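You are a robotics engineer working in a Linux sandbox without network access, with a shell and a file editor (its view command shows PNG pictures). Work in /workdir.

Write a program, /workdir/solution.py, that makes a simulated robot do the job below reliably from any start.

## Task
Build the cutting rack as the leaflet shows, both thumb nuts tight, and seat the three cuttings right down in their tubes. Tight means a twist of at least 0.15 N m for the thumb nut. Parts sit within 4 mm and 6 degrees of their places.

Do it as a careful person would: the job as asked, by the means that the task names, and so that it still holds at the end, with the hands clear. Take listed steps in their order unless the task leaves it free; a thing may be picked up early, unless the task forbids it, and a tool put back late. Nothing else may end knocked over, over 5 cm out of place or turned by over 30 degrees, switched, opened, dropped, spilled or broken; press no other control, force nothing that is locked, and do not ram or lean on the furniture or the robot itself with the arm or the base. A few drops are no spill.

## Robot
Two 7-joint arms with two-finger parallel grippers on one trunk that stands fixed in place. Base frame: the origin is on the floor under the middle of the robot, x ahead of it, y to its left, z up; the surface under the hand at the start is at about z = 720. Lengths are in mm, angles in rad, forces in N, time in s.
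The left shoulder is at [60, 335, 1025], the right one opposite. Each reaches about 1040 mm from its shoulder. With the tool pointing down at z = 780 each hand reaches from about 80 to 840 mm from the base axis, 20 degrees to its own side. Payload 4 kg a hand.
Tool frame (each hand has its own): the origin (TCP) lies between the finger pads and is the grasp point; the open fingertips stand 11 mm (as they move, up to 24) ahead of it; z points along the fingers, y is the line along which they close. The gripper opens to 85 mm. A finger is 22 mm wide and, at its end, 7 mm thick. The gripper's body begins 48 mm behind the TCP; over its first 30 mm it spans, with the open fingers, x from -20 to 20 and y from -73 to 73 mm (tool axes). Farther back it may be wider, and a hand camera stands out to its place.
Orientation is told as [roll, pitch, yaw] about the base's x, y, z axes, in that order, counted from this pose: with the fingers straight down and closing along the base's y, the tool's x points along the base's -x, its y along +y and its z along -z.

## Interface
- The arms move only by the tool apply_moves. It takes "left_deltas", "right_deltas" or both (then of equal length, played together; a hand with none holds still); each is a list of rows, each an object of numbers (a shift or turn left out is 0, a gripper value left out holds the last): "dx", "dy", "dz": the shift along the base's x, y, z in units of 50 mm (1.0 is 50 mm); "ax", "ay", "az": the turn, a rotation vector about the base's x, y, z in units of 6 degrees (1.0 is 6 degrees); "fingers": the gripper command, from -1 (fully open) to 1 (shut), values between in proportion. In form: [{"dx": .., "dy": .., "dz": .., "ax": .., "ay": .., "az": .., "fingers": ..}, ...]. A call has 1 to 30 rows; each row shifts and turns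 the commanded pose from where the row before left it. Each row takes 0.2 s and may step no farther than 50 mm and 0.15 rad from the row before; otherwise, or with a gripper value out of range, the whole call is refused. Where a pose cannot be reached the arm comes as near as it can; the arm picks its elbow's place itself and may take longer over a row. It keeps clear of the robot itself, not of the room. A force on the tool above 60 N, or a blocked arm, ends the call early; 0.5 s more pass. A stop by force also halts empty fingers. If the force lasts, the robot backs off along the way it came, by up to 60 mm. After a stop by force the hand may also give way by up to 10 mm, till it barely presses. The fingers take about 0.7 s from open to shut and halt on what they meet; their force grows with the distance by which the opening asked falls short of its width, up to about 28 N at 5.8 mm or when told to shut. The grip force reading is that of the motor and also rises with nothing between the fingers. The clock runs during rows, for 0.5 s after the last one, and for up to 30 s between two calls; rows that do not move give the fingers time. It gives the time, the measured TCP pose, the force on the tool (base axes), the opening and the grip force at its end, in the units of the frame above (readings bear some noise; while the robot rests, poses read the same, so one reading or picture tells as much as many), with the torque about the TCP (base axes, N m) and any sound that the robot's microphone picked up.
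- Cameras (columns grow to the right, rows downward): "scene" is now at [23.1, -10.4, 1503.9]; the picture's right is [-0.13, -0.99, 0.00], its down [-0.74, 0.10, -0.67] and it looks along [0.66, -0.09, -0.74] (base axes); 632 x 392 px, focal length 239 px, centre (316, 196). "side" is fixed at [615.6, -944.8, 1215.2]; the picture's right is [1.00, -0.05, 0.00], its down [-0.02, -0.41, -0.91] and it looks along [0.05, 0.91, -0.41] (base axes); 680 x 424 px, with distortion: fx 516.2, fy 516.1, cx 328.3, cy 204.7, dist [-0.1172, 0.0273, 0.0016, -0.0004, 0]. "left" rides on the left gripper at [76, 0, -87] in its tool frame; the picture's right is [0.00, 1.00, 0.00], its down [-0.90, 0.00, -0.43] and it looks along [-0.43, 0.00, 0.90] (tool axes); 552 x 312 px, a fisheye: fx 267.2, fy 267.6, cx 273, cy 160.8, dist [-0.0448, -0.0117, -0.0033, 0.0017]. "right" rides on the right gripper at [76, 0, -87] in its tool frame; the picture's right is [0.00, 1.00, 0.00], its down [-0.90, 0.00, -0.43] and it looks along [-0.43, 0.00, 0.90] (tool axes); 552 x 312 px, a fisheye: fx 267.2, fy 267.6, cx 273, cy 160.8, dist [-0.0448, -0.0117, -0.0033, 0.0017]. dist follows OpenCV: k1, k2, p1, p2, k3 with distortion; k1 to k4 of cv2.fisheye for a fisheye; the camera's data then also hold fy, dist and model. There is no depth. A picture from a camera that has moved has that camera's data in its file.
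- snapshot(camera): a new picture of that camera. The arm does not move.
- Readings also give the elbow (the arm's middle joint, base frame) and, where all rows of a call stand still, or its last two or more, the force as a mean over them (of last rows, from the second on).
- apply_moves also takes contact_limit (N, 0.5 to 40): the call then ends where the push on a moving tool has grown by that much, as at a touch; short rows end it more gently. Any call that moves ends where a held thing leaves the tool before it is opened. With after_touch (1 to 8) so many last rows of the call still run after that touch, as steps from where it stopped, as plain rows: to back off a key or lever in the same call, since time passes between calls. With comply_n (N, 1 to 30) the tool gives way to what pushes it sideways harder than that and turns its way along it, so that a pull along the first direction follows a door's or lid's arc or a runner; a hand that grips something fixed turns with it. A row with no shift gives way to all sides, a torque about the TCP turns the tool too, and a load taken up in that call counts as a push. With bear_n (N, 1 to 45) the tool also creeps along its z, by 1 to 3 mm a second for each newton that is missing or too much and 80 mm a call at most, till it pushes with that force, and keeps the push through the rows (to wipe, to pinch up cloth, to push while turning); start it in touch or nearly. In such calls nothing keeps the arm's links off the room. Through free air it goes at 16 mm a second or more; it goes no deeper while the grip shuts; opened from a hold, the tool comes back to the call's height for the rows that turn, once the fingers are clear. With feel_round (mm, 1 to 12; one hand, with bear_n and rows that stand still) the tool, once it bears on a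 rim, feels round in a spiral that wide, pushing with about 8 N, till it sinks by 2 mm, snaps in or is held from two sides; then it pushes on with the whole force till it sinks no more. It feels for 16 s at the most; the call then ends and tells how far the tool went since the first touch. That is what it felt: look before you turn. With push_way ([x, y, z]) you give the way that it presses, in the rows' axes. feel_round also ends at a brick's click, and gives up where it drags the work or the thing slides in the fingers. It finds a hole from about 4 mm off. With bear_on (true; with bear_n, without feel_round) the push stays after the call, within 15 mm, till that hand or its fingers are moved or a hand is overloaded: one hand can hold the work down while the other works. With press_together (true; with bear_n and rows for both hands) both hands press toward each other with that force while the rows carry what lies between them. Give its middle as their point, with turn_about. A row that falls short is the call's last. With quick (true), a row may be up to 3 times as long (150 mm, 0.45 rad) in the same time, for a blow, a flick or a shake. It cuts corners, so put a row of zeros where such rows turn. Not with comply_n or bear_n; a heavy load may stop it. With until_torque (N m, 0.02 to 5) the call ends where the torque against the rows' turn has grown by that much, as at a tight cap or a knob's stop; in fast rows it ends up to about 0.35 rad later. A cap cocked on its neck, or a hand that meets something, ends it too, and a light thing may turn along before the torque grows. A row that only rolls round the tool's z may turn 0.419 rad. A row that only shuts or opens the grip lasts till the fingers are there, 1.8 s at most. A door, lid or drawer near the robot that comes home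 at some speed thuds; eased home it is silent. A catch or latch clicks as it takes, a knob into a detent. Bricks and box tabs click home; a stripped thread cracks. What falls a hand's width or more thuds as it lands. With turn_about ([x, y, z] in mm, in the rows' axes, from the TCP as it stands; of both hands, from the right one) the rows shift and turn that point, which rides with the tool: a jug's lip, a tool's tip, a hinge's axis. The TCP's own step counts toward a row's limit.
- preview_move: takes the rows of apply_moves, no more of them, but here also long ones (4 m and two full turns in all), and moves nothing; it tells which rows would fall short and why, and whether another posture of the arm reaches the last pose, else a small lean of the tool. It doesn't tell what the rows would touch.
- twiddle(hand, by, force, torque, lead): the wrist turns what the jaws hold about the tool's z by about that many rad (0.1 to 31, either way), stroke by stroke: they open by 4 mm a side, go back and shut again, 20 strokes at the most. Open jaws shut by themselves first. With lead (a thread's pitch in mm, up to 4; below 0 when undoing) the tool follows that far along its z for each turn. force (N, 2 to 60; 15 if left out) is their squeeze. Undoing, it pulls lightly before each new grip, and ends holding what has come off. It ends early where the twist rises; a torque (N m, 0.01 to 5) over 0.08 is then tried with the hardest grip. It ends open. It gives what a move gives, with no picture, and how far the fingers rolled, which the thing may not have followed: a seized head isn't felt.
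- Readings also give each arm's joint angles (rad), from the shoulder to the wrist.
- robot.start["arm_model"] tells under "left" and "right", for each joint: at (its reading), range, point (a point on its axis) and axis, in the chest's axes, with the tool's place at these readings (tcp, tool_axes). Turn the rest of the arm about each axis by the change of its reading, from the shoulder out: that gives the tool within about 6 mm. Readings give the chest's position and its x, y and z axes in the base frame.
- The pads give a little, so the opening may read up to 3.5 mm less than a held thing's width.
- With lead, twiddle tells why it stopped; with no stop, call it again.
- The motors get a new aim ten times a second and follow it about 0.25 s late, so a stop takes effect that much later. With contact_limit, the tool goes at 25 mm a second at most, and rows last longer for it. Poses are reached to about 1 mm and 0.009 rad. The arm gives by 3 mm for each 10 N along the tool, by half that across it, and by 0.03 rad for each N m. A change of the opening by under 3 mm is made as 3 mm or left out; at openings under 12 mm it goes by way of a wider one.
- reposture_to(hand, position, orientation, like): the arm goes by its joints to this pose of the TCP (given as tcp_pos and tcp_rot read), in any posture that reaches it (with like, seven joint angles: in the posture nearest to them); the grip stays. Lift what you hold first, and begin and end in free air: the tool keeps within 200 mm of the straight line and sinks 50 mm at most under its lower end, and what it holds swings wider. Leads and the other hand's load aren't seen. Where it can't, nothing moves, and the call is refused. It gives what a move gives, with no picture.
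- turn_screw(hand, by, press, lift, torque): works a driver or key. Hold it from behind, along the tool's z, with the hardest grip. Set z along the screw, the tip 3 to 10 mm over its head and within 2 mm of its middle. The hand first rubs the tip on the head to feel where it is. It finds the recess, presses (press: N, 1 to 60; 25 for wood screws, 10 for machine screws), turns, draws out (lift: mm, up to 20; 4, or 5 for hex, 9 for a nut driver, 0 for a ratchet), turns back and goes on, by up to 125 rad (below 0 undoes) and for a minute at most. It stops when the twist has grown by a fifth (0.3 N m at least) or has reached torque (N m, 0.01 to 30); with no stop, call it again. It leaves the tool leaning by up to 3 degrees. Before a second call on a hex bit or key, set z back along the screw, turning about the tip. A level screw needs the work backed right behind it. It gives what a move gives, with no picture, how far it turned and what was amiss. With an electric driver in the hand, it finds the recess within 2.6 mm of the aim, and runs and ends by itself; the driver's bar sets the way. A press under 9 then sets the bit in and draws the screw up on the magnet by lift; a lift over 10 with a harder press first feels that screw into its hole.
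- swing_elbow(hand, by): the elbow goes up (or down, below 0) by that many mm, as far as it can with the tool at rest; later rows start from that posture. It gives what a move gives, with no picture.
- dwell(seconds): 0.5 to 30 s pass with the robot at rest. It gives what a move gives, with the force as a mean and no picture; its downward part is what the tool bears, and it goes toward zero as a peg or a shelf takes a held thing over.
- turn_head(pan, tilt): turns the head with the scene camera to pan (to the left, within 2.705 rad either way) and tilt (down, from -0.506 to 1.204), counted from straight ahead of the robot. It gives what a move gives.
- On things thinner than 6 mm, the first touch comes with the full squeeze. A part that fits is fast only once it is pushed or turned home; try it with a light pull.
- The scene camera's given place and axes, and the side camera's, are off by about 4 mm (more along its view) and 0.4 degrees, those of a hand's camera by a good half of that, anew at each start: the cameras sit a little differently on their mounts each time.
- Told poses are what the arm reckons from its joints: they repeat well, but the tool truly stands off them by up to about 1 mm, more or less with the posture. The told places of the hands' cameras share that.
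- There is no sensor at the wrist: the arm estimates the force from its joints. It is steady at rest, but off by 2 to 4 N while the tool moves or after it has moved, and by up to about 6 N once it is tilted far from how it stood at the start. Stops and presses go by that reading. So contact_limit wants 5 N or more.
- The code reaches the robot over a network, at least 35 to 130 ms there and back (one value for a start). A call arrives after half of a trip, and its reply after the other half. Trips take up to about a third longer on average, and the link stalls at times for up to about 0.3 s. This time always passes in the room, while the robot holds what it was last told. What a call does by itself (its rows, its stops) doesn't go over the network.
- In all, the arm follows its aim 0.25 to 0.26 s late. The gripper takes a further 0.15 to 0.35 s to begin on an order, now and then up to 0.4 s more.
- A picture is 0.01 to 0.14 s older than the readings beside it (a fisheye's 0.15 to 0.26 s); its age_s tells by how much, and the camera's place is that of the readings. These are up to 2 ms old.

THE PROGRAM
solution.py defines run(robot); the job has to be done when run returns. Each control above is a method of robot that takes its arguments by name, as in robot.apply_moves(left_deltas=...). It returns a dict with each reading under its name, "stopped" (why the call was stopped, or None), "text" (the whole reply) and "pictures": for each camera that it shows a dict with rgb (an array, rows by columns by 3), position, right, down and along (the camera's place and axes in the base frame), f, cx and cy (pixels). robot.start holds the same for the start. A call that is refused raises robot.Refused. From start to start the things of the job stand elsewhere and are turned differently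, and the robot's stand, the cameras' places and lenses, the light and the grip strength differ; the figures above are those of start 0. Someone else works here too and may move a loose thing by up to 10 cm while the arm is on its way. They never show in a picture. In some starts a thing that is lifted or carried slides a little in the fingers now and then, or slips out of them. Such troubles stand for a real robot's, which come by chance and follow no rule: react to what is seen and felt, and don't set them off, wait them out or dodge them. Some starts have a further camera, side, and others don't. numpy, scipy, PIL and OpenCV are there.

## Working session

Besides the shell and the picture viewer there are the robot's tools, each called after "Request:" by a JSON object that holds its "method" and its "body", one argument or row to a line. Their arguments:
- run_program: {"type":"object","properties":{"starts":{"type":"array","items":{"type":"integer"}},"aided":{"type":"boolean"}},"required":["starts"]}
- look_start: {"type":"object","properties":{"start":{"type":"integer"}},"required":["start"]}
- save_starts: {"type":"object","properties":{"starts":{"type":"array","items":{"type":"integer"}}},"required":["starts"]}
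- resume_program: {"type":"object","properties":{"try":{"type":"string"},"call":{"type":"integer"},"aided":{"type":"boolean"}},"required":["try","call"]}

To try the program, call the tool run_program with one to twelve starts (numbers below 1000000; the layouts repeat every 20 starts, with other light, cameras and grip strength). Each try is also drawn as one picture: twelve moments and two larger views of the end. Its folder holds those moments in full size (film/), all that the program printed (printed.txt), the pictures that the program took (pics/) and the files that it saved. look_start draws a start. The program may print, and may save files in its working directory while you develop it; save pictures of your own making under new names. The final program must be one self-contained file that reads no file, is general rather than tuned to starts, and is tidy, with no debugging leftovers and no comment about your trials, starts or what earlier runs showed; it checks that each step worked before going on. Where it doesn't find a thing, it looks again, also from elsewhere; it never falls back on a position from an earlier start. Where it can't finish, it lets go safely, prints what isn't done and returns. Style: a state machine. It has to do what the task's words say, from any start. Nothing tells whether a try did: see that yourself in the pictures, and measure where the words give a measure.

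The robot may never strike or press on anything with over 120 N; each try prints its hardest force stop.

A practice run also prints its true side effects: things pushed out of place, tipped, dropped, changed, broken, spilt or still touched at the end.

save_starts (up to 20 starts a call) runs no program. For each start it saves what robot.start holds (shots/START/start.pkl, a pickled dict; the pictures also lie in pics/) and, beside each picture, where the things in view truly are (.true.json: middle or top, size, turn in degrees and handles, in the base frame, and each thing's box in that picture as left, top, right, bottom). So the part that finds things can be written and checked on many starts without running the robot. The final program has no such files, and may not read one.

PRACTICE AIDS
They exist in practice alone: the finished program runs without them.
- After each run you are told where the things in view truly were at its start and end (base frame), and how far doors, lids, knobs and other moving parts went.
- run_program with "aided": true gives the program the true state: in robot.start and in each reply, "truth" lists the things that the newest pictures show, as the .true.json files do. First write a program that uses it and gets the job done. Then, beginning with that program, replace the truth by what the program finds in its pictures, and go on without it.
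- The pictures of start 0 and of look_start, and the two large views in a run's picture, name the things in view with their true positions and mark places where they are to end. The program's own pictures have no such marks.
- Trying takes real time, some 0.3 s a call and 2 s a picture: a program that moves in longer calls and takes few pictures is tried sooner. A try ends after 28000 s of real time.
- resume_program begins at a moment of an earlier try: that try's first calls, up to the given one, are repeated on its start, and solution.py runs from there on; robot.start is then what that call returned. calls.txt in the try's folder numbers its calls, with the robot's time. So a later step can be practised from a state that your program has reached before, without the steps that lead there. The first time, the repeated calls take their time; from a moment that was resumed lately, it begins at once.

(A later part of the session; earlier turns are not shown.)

Request:
{"method": "run_program", "body": {
  "starts": [0],
  "aided": true
}}

```text
start 0: the program ran to its end; ended at 104 s after 78 calls; force stops 0; side effects: none; picture: runs/019_start0/film.png
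truly, at the start (base frame, mm): rack upright middle [703.0, 235.0, 777.0], turned -90.0 degrees; rack upright middle [703.0, 160.0, 777.0], turned -90.0 degrees; tube rail middle [848.0, -75.0, 749.0], turned -90.0 degrees; rooting tube middle [698.0, -290.0, 778.0], turned -90.0 degrees; rooting tube middle [698.0, -359.0, 778.0], turned -90.0 degrees; rooting tube middle [698.0, -428.0, 778.0], turned -90.0 degrees; ivy cutting middle [612.0, -363.0, 779.0], turned -90.0 degrees; nerve plant cutting middle [613.0, -432.0, 775.0], turned -90.0 degrees; peperomia cutting middle [615.0, -296.0, 780.0], turned -90.0 degrees; thumb nut middle [608.0, 235.0, 739.0], turned -90.0 degrees; thumb nut middle [608.0, 160.0, 739.0], turned -90.0 degrees; cutting rack base middle [718.0, -75.0, 742.0], turned -90.0 degrees; cutting rack board middle [728.0, -75.0, 749.0], turned -90.0 degrees
truly, at the end (base frame, mm): rack upright middle [703.0, 235.0, 777.0], turned -90.0 degrees; rack upright middle [703.0, 160.0, 777.0], turned -90.0 degrees; tube rail middle [848.0, -75.0, 749.0], turned -90.0 degrees; rooting tube middle [698.0, -290.0, 778.0], turned -90.0 degrees; rooting tube middle [698.0, -359.0, 778.0], turned -90.0 degrees; rooting tube middle [698.0, -428.0, 778.0], turned -90.0 degrees; ivy cutting middle [612.0, -363.0, 779.0], turned -90.0 degrees; nerve plant cutting middle [613.0, -432.0, 775.0], turned -90.0 degrees; peperomia cutting middle [615.0, -296.0, 780.0], turned -90.0 degrees; thumb nut middle [608.0, 235.0, 739.0], turned -90.0 degrees; thumb nut middle [608.0, 160.0, 739.0], turned -90.0 degrees; cutting rack base middle [718.0, -75.0, 742.0], turned -90.0 degrees; cutting rack board middle [728.0, -75.0, 749.0], turned -90.0 degrees;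 cutting rack leaflet middle [1149.0, -45.0, 853.0], turned -89.0 degrees
left plain [ 0.2  0.3 -0.5] [ 3  0 -3]
     [ 0.1 -0.7 -0.1] [3 0 5]
     [-0.4  0.7  0.5] [-6  0  5]
     [-0.4  0.3 -1. ] [ 3  0 -5]
  -4 [ 0.4 -0.1  0. ] [ 2 -2 -4]
  -14 [0.  0.2 0.3] [ 3 -2 -3]
left hop3 [0.2 0.4 0. ] [ 3  0 -3]
     [-0.3 -0.7  0.7] [3 0 4]
     [ 0.3  0.9 -0.6] [ 3  0 -3]
     [-0.1 -0.4  0.8] [-4  0  1]
  -4 [-0.3 -0.3  0. ] [-3  0  2]
  -14 [ 0.4 -0.1  0. ] [-3  0  2]
left hop8 [ 0.2  0.2 -0.3] [ 3  1 -5]
     [-0.4 -0.3  0.4] [ 3  0 -5]
     [ 0.3 -0.1 -0.1] [-6  2  3]
     [ 0.1  0.1 -0.1] [3 0 4]
  -4 [ 0.   0.  -0.2] [3 1 4]
  -14 [-0.3  0.1  0. ] [3 0 4]
right plain [-0.7 -0.6 -0.7] [-2  1 -3]
     [ 0.5 -0.1  0.4] [ 7 -1  6]
     [-0.5  0.1  0.3] [-2  1 -3]
     [-0.6  0.3 -0.8] [-2  1 -3]
  -4 [ 0.1 -0.3  0.1] [-2  1 -3]
  -14 [ 0.8 -0.3 -0.3] [-2  1 -3]
right hop3 [0.3 0.1 0.4] [ 0 -3 -3]
     [-0.8 -0.5  0.6] [1 6 6]
     [ 0.2  0.3 -0.5] [ 0 -3 -2]
     [ 0.1  0.1 -0.4] [ 0 -3 -2]
  -4 [-0.2 -0.2  0. ] [ 0 -3 -2]
  -14 [ 0.2 -0.2  0.1] [ 0 -5 -3]
right hop8 [-0.4 -0.3  0.6] [ 2  1 -3]
     [ 0.4 -0.1  0.2] [ 2  1 -3]
     [-0.3  0.2  0. ] [2 1 6]
     [ 0.7 -0.5  0.4] [-7  1 -3]
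  -4 [ 0.6  0.4 -0.4] [-7  1 -3]
  -14 [ 0.1 -0.3  0.2] [-7  1 -3]
right plain [0.2 0.1 0.3] [ 1 -5  0]
     [ 0.2 -0.7 -1.2] [2 4 1]
     [0.1 0.6 0.4] [ 0 -5 -2]
     [ 0.  -0.3  0.1] [-8  4  1]
  -4 [0.1 0.5 0.2] [-7  4  1]
  -14 [-0.2 -0.4 -0.4] [-7  6  0]
right hop3 [-0.3  0.  -0.2] [-1 -3 -5]
     [-0.2 -0.1  0. ] [-1 -3  6]
     [-0.3  0.  -0.3] [-1 -3 -3]
     [ 0.8 -0.3  0. ] [ 1  6 -4]
  -4 [0.7 0.2 0.2] [ 1  6 -4]
  -14 [0.8 0.1 0.4] [ 1  6 -6]
right hop8 [-0.3 -1.   0.2] [ 1 -1  0]
     [ 0.2  0.3 -0.3] [1 0 0]
     [ 0.4  0.3 -0.1] [1 0 0]
     [-0.3 -0.4 -0.3] [ 1  0 -1]
  -4 [-0.4  0.1  0.3] [ 1 -2  0]
  -14 [-0.6 -0.7  0.1] [ 1 -1 -2]
```

```bash
cd /workdir && grep -l -E "twiddle|until_torque" old/*.py; cat old/e9.py | head -40; for r in runs/009_start0 runs/010_start0 runs/015_start0; do echo $r; cut -c1-210 $r/printed.txt | head -34; done
```

```text
old/e13.py
old/e6.py
old/e7.py
old/e8.py
def run(robot):
    x=X(robot); h='right'
    r=E(-.31,0,-1.5708)
    x.rel(h,[0,0,2],1,1)
    x.grip(h,0)
    x.rel(h,[0,0,30],3)
    x.go(h,[800,-100,865],r)
    r=E(-.31,0,-1.5708+.012)
    x.fine(h,[712.9,-100.2,850],r)
    x.rel(h,[0,0,-30],15,0,contact_limit=6); x.show(h,'touch'); x.truth('rail','upright')
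    x.grip(h,54); x.rel(h,[0,0,50],2)
    r=E(-.3,0,0)
    for k,(y0,y1) in enumerate(((-290,-29),(-359,-75),(-428,-121))):
        x.go(h,[680,y0,900],r,f=0.1)
        x.fine(h,[693,y0,860],r); x.snap(h,f't{k}a')
        x.fine(h,[693,y0,834],r); x.snap(h,f't{k}b')
        x.grip(h,0); x.show(h,'grip'); x.truth('tube')
        x.rel(h,[0,0,105],4); x.snap(h,f't{k}c')
        x.fine(h,[713,y1,935],r); x.show(h); x.snap(h,f't{k}d'); x.truth('rooting')
        x.rel(h,[0,0,-100],25,0,contact_limit=6); x.show(h,'touch'); x.snap(h,f't{k}e'); x.truth('rooting')
        x.grip(h,36); x.rel(h,[0,0,45],2); x.snap(h,f't{k}f'); x.truth('rooting')
    x.go(h,[600,-300,950],E(-.3,0,-1.5))
    x.go(h,[560,-330,930],E(-.8,0,-3.1415)); x.show(h); print(x.last['right_joint angles'],x.last['right_elbow']); x.snap(h,'c0')
    r=E(-1.25,0,-3.1415)
    x.go(h,[530,-364,850],r); x.show(h); print(x.last['right_joint angles'],x.last['right_elbow']); x.snap(h,'c1')
    x.fine(h,[555,-364,815],r); x.show(h); print(x.last['right_joint angles'],x.last['right_elbow']); x.snap(h,'c2'); x.snap('side','sc2'); x.truth('cutting')
    x.dump()
runs/009_start0
touch t 143.8 left [715.2, 15.4, 853.5] [-0.018, -0.035, -0.007] F [-0.8, -0.8, -0.1] T [0.28, 0.07, -0.1] w 24.0 27.6 stop stopped in row 10 (left hand): the force on the tool changed by as much as was asked; 
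    TRUE {'name': 'thumb nut', 'centre': [608.0, 235.0, 739.0], 'size': [24.0, 24.0, 15.0], 'yaw': -90.0, 'tilt': 0, 'foot_top_z': [732.0, 747.0]}
    TRUE {'name': 'thumb nut', 'centre': [717.0, 14.0, 833.0], 'size': [24.0, 24.0, 15.0], 'yaw': -90.0, 'tilt': 0, 'foot_top_z': [826.0, 841.0]}
 t 147.9 left [716.0, 15.1, 849.9] [-0.015, -0.026, 0.001] F [0.5, -0.4, -0.8] T [0.02, 0.06, -0.06] w 34.0 0.1 stop None
[0.403, 1.318, -0.513, 0.206, 0.496, 1.614, 2.637]
back t 154.4 left [716.7, 15.5, 849.2] [0.01, -0.026, -0.843] F [-0.1, -0.6, 0.3] T [0.25, 0.0, 0.02] w 34.0 0.1 stop None
[0.525, 1.312, 0.881, 0.223, -0.852, 1.656, -2.651]
grip t 155.8 left [716.6, 15.5, 850.0] [0.009, -0.028, -0.845] F [-0.2, 0.0, 1.6] T [0.12, 0.0, -0.04] w 23.2 27.5 stop None
turn t 156.9 left [716.3, 15.3, 850.1] [0.014, -0.021, -1.072] F [0.8, 0.3, 2.0] T [0.15, 0.16, -0.08] w 23.2 27.8 stop stopped in row 2 (left hand): the torque grew by the amount asked; the commanded pose is n
    | stopped in row 2 (left hand): the torque grew by the amount asked; the commanded pose is now the measured one
[0.511, 1.318, 0.826, 0.19, -0.801, 1.669, -2.442]
    TRUE {'name': 'rack upright', 'centre': [717.0, 14.0, 784.0], 'size': [14.0, 64.0, 91.0], 'yaw': -90.0, 'tilt': 1, 'foot_top_z': [738.0, 829.0]}
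    TRUE {'name': 'rack upright', 'centre': [718.0, -166.0, 784.0], 'size': [14.0, 64.0, 91.0], 'yaw': -90.0, 'tilt': 0, 'foot_top_z': [738.0, 829.0]}
    TRUE {'name': 'thumb nut', 'centre': [608.0, 235.0, 739.0], 'size': [24.0, 24.0, 15.0], 'yaw': -90.0, 'tilt': 0, 'foot_top_z': [732.0, 747.0]}
    TRUE {'name': 'thumb nut', 'centre': [717.0, 14.0, 834.0], 'size': [24.0, 24.0, 15.0], 'yaw': -104.0, 'tilt': 1, 'foot_top_z': [826.0, 841.0]}
more t 157.8 left [716.3, 14.9, 850.4] [0.016, -0.021, -1.101] F [0.0, 0.0, 0.4] T [0.12, -0.04, 0.1] w 23.2 27.8 stop None
    TRUE {'name': 'thumb nut', 'centre': [608.0, 235.0, 739.0], 'size': [24.0, 24.0, 15.0], 'yaw': -90.0, 'tilt': 0, 'foot_top_z': [732.0, 747.0]}
    TRUE {'name': 'thumb nut', 'centre': [717.0, 13.0, 834.0], 'size': [24.0, 24.0, 15.0], 'yaw': -105.0, 'tilt': 1, 'foot_top_z': [826.0, 841.0]}
more t 158.6 left [716.3, 15.0, 850.4] [0.016, -0.021, -1.129] F [-1.4, -0.2, -0.2] T [0.04, -0.22, -0.04] w 23.2 27.5 stop None
    TRUE {'name': 'thumb nut', 'centre': [608.0, 235.0, 739.0], 'size': [24.0, 24.0, 15.0], 'yaw': -90.0, 'tilt': 0, 'foot_top_z': [732.0, 747.0]}
    TRUE {'name': 'thumb nut', 'centre': [717.0, 13.0, 834.0], 'size': [24.0, 24.0, 15.0], 'yaw': -107.0, 'tilt': 1, 'foot_top_z': [826.0, 841.0]}
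more t 159.4 left [716.4, 15.0, 850.4] [0.014, -0.021, -1.162] F [-1.1, -0.2, 0.0] T [-0.01, -0.1, -0.16] w 23.2 27.7 stop None
    TRUE {'name': 'thumb nut', 'centre': [608.0, 235.0, 739.0], 'size': [24.0, 24.0, 15.0], 'yaw': -90.0, 'tilt': 0, 'foot_top_z': [732.0, 747.0]}
    TRUE {'name': 'thumb nut', 'centre': [717.0, 13.0, 834.0], 'size': [24.0, 24.0, 15.0], 'yaw': -109.0, 'tilt': 1, 'foot_top_z': [826.0, 841.0]}
more t 160.3 left [716.4, 15.1, 850.4] [0.014, -0.021, -1.191] F [-0.8, 0.2, 0.4] T [0.04, -0.15, -0.04] w 23.2 28.4 stop None
    TRUE {'name': 'thumb nut', 'centre': [608.0, 235.0, 739.0], 'size': [24.0, 24.0, 15.0], 'yaw': -90.0, 'tilt': 0, 'foot_top_z': [732.0, 747.0]}
    TRUE {'name': 'thumb nut', 'centre': [717.0, 13.0, 834.0], 'size': [24.0, 24.0, 15.0], 'yaw': -110.0, 'tilt': 1, 'foot_top_z': [826.0, 841.0]}
more t 161.1 left [716.4, 15.2, 850.4] [0.014, -0.021, -1.22] F [-1.3, -0.5, -0.6] T [0.03, -0.16, -0.08] w 23.2 27.5 stop None
    TRUE {'name': 'thumb nut', 'centre': [608.0, 235.0, 739.0], 'size': [24.0, 24.0, 15.0], 'yaw': -90.0, 'tilt': 0, 'foot_top_z': [732.0, 747.0]}
    TRUE {'name': 'thumb nut', 'centre': [717.0, 13.0, 834.0], 'size': [24.0, 24.0, 15.0], 'yaw': -112.0, 'tilt': 1, 'foot_top_z': [826.0, 841.0]}
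more t 161.9 left [716.4, 15.2, 850.4] [0.014, -0.021, -1.249] F [0.0, -0.5, 0.3] T [0.06, 0.04, -0.12] w 23.2 27.2 stop None
    TRUE {'name': 'thumb nut', 'centre': [608.0, 235.0, 739.0], 'size': [24.0, 24.0, 15.0], 'yaw': -90.0, 'tilt': 0, 'foot_top_z': [732.0, 747.0]}
    TRUE {'name': 'thumb nut', 'centre': [717.0, 13.0, 834.0], 'size': [24.0, 24.0, 15.0], 'yaw': -114.0, 'tilt': 1, 'foot_top_z': [826.0, 841.0]}
open t 163.1 left [716.4, 15.2, 850.3] [0.014, -0.021, -1.249] F [-0.3, -0.6, 0.1] T [0.07, 0.04, -0.15] w 34.0 0.0 stop None
runs/010_start0
touch t 143.8 left [715.2, 15.4, 853.5] [-0.018, -0.035, -0.007] F [-0.8, -0.8, -0.1] T [0.28, 0.07, -0.1] w 24.0 27.6 stop stopped in row 10 (left hand): the force on the tool changed
 t 149.0 left [716.0, 15.3, 849.9] [-0.007, -0.026, 0.002] F [-0.9, -0.2, -0.2] T [0.09, 0.08, -0.02] w 34.0 0.1 stop 
grip t 156.6 left [715.8, 14.9, 850.2] [0.014, -0.026, -0.844] F [-0.2, -0.3, 1.2] T [0.07, -0.05, -0.07] w 23.2 27.8 stop 
turn t 163.5 left [715.7, 15.7, 849.2] [-0.012, -0.023, -0.007] F [0.2, 0.0, -0.1] T [0.08, 0.17, 0.07] w 23.2 27.9 stop 
[0.429, 1.306, -0.187, 0.199, 0.18, 1.613, 2.683]
    TRUE rack upright [717.0, 14.0, 784.0] -91.0 1 [738.0, 830.0]
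    TRUE rack upright [718.0, -166.0, 783.0] -90.0 0 [738.0, 829.0]
    TRUE thumb nut [608.0, 235.0, 739.0] -90.0 0 [732.0, 747.0]
    TRUE thumb nut [717.0, 15.0, 833.0] -44.0 1 [825.0, 840.0]
back t 171.0 left [715.7, 14.6, 849.6] [0.014, -0.028, -0.803] F [-0.1, 0.3, 0.0] T [-0.04, 0.17, -0.13] w 32.0 0.1 stop 
grip t 172.6 left [716.1, 15.0, 849.4] [0.014, -0.028, -0.805] F [0.3, 0.3, 2.2] T [-0.03, 0.14, -0.14] w 23.6 27.7 stop 
turn t 182.6 left [715.9, 15.7, 848.3] [-0.011, -0.023, 0.003] F [0.4, 0.7, -0.6] T [0.09, 0.04, -0.08] w 23.6 27.5 stop 
[0.412, 1.33, -0.478, 0.173, 0.468, 1.632, 2.646]
    TRUE rack upright [717.0, 14.0, 784.0] -91.0 1 [738.0, 830.0]
    TRUE rack upright [718.0, -166.0, 783.0] -90.0 0 [738.0, 829.0]
    TRUE thumb nut [608.0, 235.0, 739.0] -90.0 0 [732.0, 747.0]
    TRUE thumb nut [716.0, 14.0, 832.0] 4.0 1 [824.0, 840.0]
back t 189.9 left [715.2, 15.8, 848.4] [0.014, -0.03, -0.839] F [1.0, 0.5, -0.6] T [0.0, 0.04, 0.0] w 32.4 0.1 stop 
grip t 191.5 left [716.1, 15.7, 849.1] [0.015, -0.033, -0.841] F [2.2, 0.1, 1.5] T [0.02, -0.11, 0.08] w 23.6 27.5 stop 
turn t 197.5 left [715.9, 15.9, 848.1] [-0.012, -0.023, 0.005] F [1.2, 0.0, 1.1] T [0.05, -0.03, -0.02] w 23.6 27.7 stop 
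[0.403, 1.323, -0.529, 0.201, 0.513, 1.618, 2.634]
    TRUE rack upright [717.0, 14.0, 784.0] -91.0 1 [738.0, 830.0]
    TRUE rack upright [718.0, -166.0, 784.0] -89.0 0 [738.0, 829.0]
    TRUE thumb nut [608.0, 235.0, 739.0] -90.0 0 [732.0, 747.0]
    TRUE thumb nut [716.0, 14.0, 831.0] 50.0 1 [823.0, 839.0]
back t 205.0 left [715.9, 15.4, 847.5] [0.014, -0.029, -0.852] F [-0.3, -0.5, -0.9] T [0.12, -0.05, 0.15] w 32.4 0.0 stop 
grip t 206.6 left [716.1, 15.4, 847.8] [0.012, -0.029, -0.852] F [0.3, -0.5, 0.3] T [0.15, -0.04, 0.13] w 23.6 27.7 stop 
turn t 212.6 left [715.7, 15.9, 846.8] [-0.009, -0.022, 0.009] F [1.7, 0.4, 2.5] T [0.23, 0.15, 0.09] w 23.2 28.0 stop 
[0.414, 1.321, -0.414, 0.194, 0.403, 1.618, 2.642]
    TRUE rack upright [717.0, 14.0, 784.0] -91.0 0 [738.0, 829.0]
    TRUE rack upright [718.0, -166.0, 783.0] -89.0 0 [738.0, 829.0]
    TRUE thumb nut [608.0, 235.0, 739.0] -90.0 0 [732.0, 747.0]
    TRUE thumb nut [717.0, 14.0, 830.0] 102.0 1 [822.0, 838.0]
back t 220.4 left [715.9, 15.6, 846.3] [0.016, -0.026, -0.829] F [-0.5, -0.6, -0.3] T [0.4, -0.09, -0.01] w 32.4 0.0 stop 
runs/015_start0
 t 153.3 right [605.4, 224.2, 844.4] [0.007, -0.246, 0.0] F [2.0, -0.9, -0.7] T [0.18, 0.28, 0.03] w 42.8 0.0 stop 
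    | right hand out of reach, approached as far as the arm can: row 6 (row 6: joint 4 at its end (1 is at the shoulder); short by 12.0 mm and 0.0 rad)
 t 165.2 right [605.7, 232.7, 759.1] [-0.003, 0.248, -2.348] F [0.8, 0.4, -1.1] T [0.02, 0.03, -0.12] w 42.8 0.1 stop 
[605.71661919 232.64578438 759.47534167]
grip t 167.2 right [605.7, 232.7, 759.2] [-0.003, 0.248, -2.348] F [1.0, 0.3, -1.1] T [0.01, 0.05, -0.14] w 23.2 27.9 stop 
    TRUE thumb nut [608.0, 235.0, 740.0] -90.0 1 [732.0, 747.0]
    TRUE thumb nut [717.0, 14.0, 833.0] -90.0 0 [826.0, 841.0]
 t 177.2 right [715.6, -166.9, 862.0] [-0.002, 0.246, -2.337] F [-0.1, -0.2, -0.9] T [0.0, -0.04, 0.08] w 23.2 27.5 stop 
    TRUE rack upright [717.0, 14.0, 783.0] -90.0 0 [738.0, 829.0]
    TRUE rack upright [718.0, -166.0, 783.0] -90.0 0 [738.0, 829.0]
    TRUE thumb nut [718.0, -165.0, 842.0] -89.0 1 [835.0, 850.0]
    TRUE thumb nut [717.0, 14.0, 833.0] -90.0 0 [826.0, 841.0]
touch t 179.6 right [715.7, -167.9, 853.4] [0.0, 0.246, -2.337] F [-0.3, -0.5, -0.4] T [-0.08, -0.11, -0.19] w 23.2 27.8 stop stopped in row 8 (right hand): the force on the tool changed
    TRUE thumb nut [718.0, -166.0, 834.0] -89.0 0 [826.0, 841.0]
    TRUE thumb nut [717.0, 15.0, 833.0] -91.0 0 [826.0, 841.0]
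    TRUE thumb nut [718.0, -165.0, 833.0] -89.0 0 [826.0, 841.0]
    TRUE thumb nut [717.0, 15.0, 833.0] -91.0 0 [826.0, 841.0]
[{'name': 'thumb nut', 'centre': [718.0, -165.0, 833.0], 'size': [24.0, 24.0, 15.0], 'yaw': -89.0, 'tilt': 0, 'foot_top_z': [826.0, 841.0]}, {'name': 'thumb nut', 'centre': [717.0, 15.0, 833.0], 'size': [24.0, 
 t 192.0 right [717.6, -165.3, 851.3] [-0.005, -0.003, -1.497] F [0.7, 0.7, 0.0] T [-0.19, -0.01, -0.04] w 34.4 0.1 stop 
[0.101, 1.131, -0.527, 0.674, 0.48, 1.421, 1.218]
tw t 255.9 right [715.9, -164.6, 850.5] [-0.002, 0.005, 0.586] F [0.8, -0.6, 0.1] T [-0.03, -0.04, -0.25] w 35.6 0.0 stop 
    | fingers rolled: 16.755
    | strokes: 6
    TRUE thumb nut [718.0, -166.0, 831.0] 32.0 0 [823.0, 838.0]
    TRUE thumb nut [717.0, 15.0, 833.0] -91.0 0 [826.0, 841.0]
tw t 327.7 right [716.8, -165.2, 849.2] [-0.004, -0.005, 0.41] F [-0.2, 0.1, -0.2] T [0.02, -0.17, -0.03] w 36.0 0.1 stop 
    | fingers rolled: 15.882
    | strokes: 6
    TRUE thumb nut [717.0, -166.0, 828.0] -157.0 0 [821.0, 836.0]
    TRUE thumb nut [717.0, 15.0, 833.0] -91.0 0 [826.0, 841.0]
tw t 368.2 right [716.7, -165.3, 849.3] [-0.01, 0.005, 1.373] F [0.8, -0.1, 0.3] T [0.07, 0.07, -0.2] w 36.4 0.1 stop the twist at the wrist rose to the torque asked for
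    | fingers rolled: 5.166
    | strokes: 4
    | stopped: the twist at the wrist rose to the torque asked for
```

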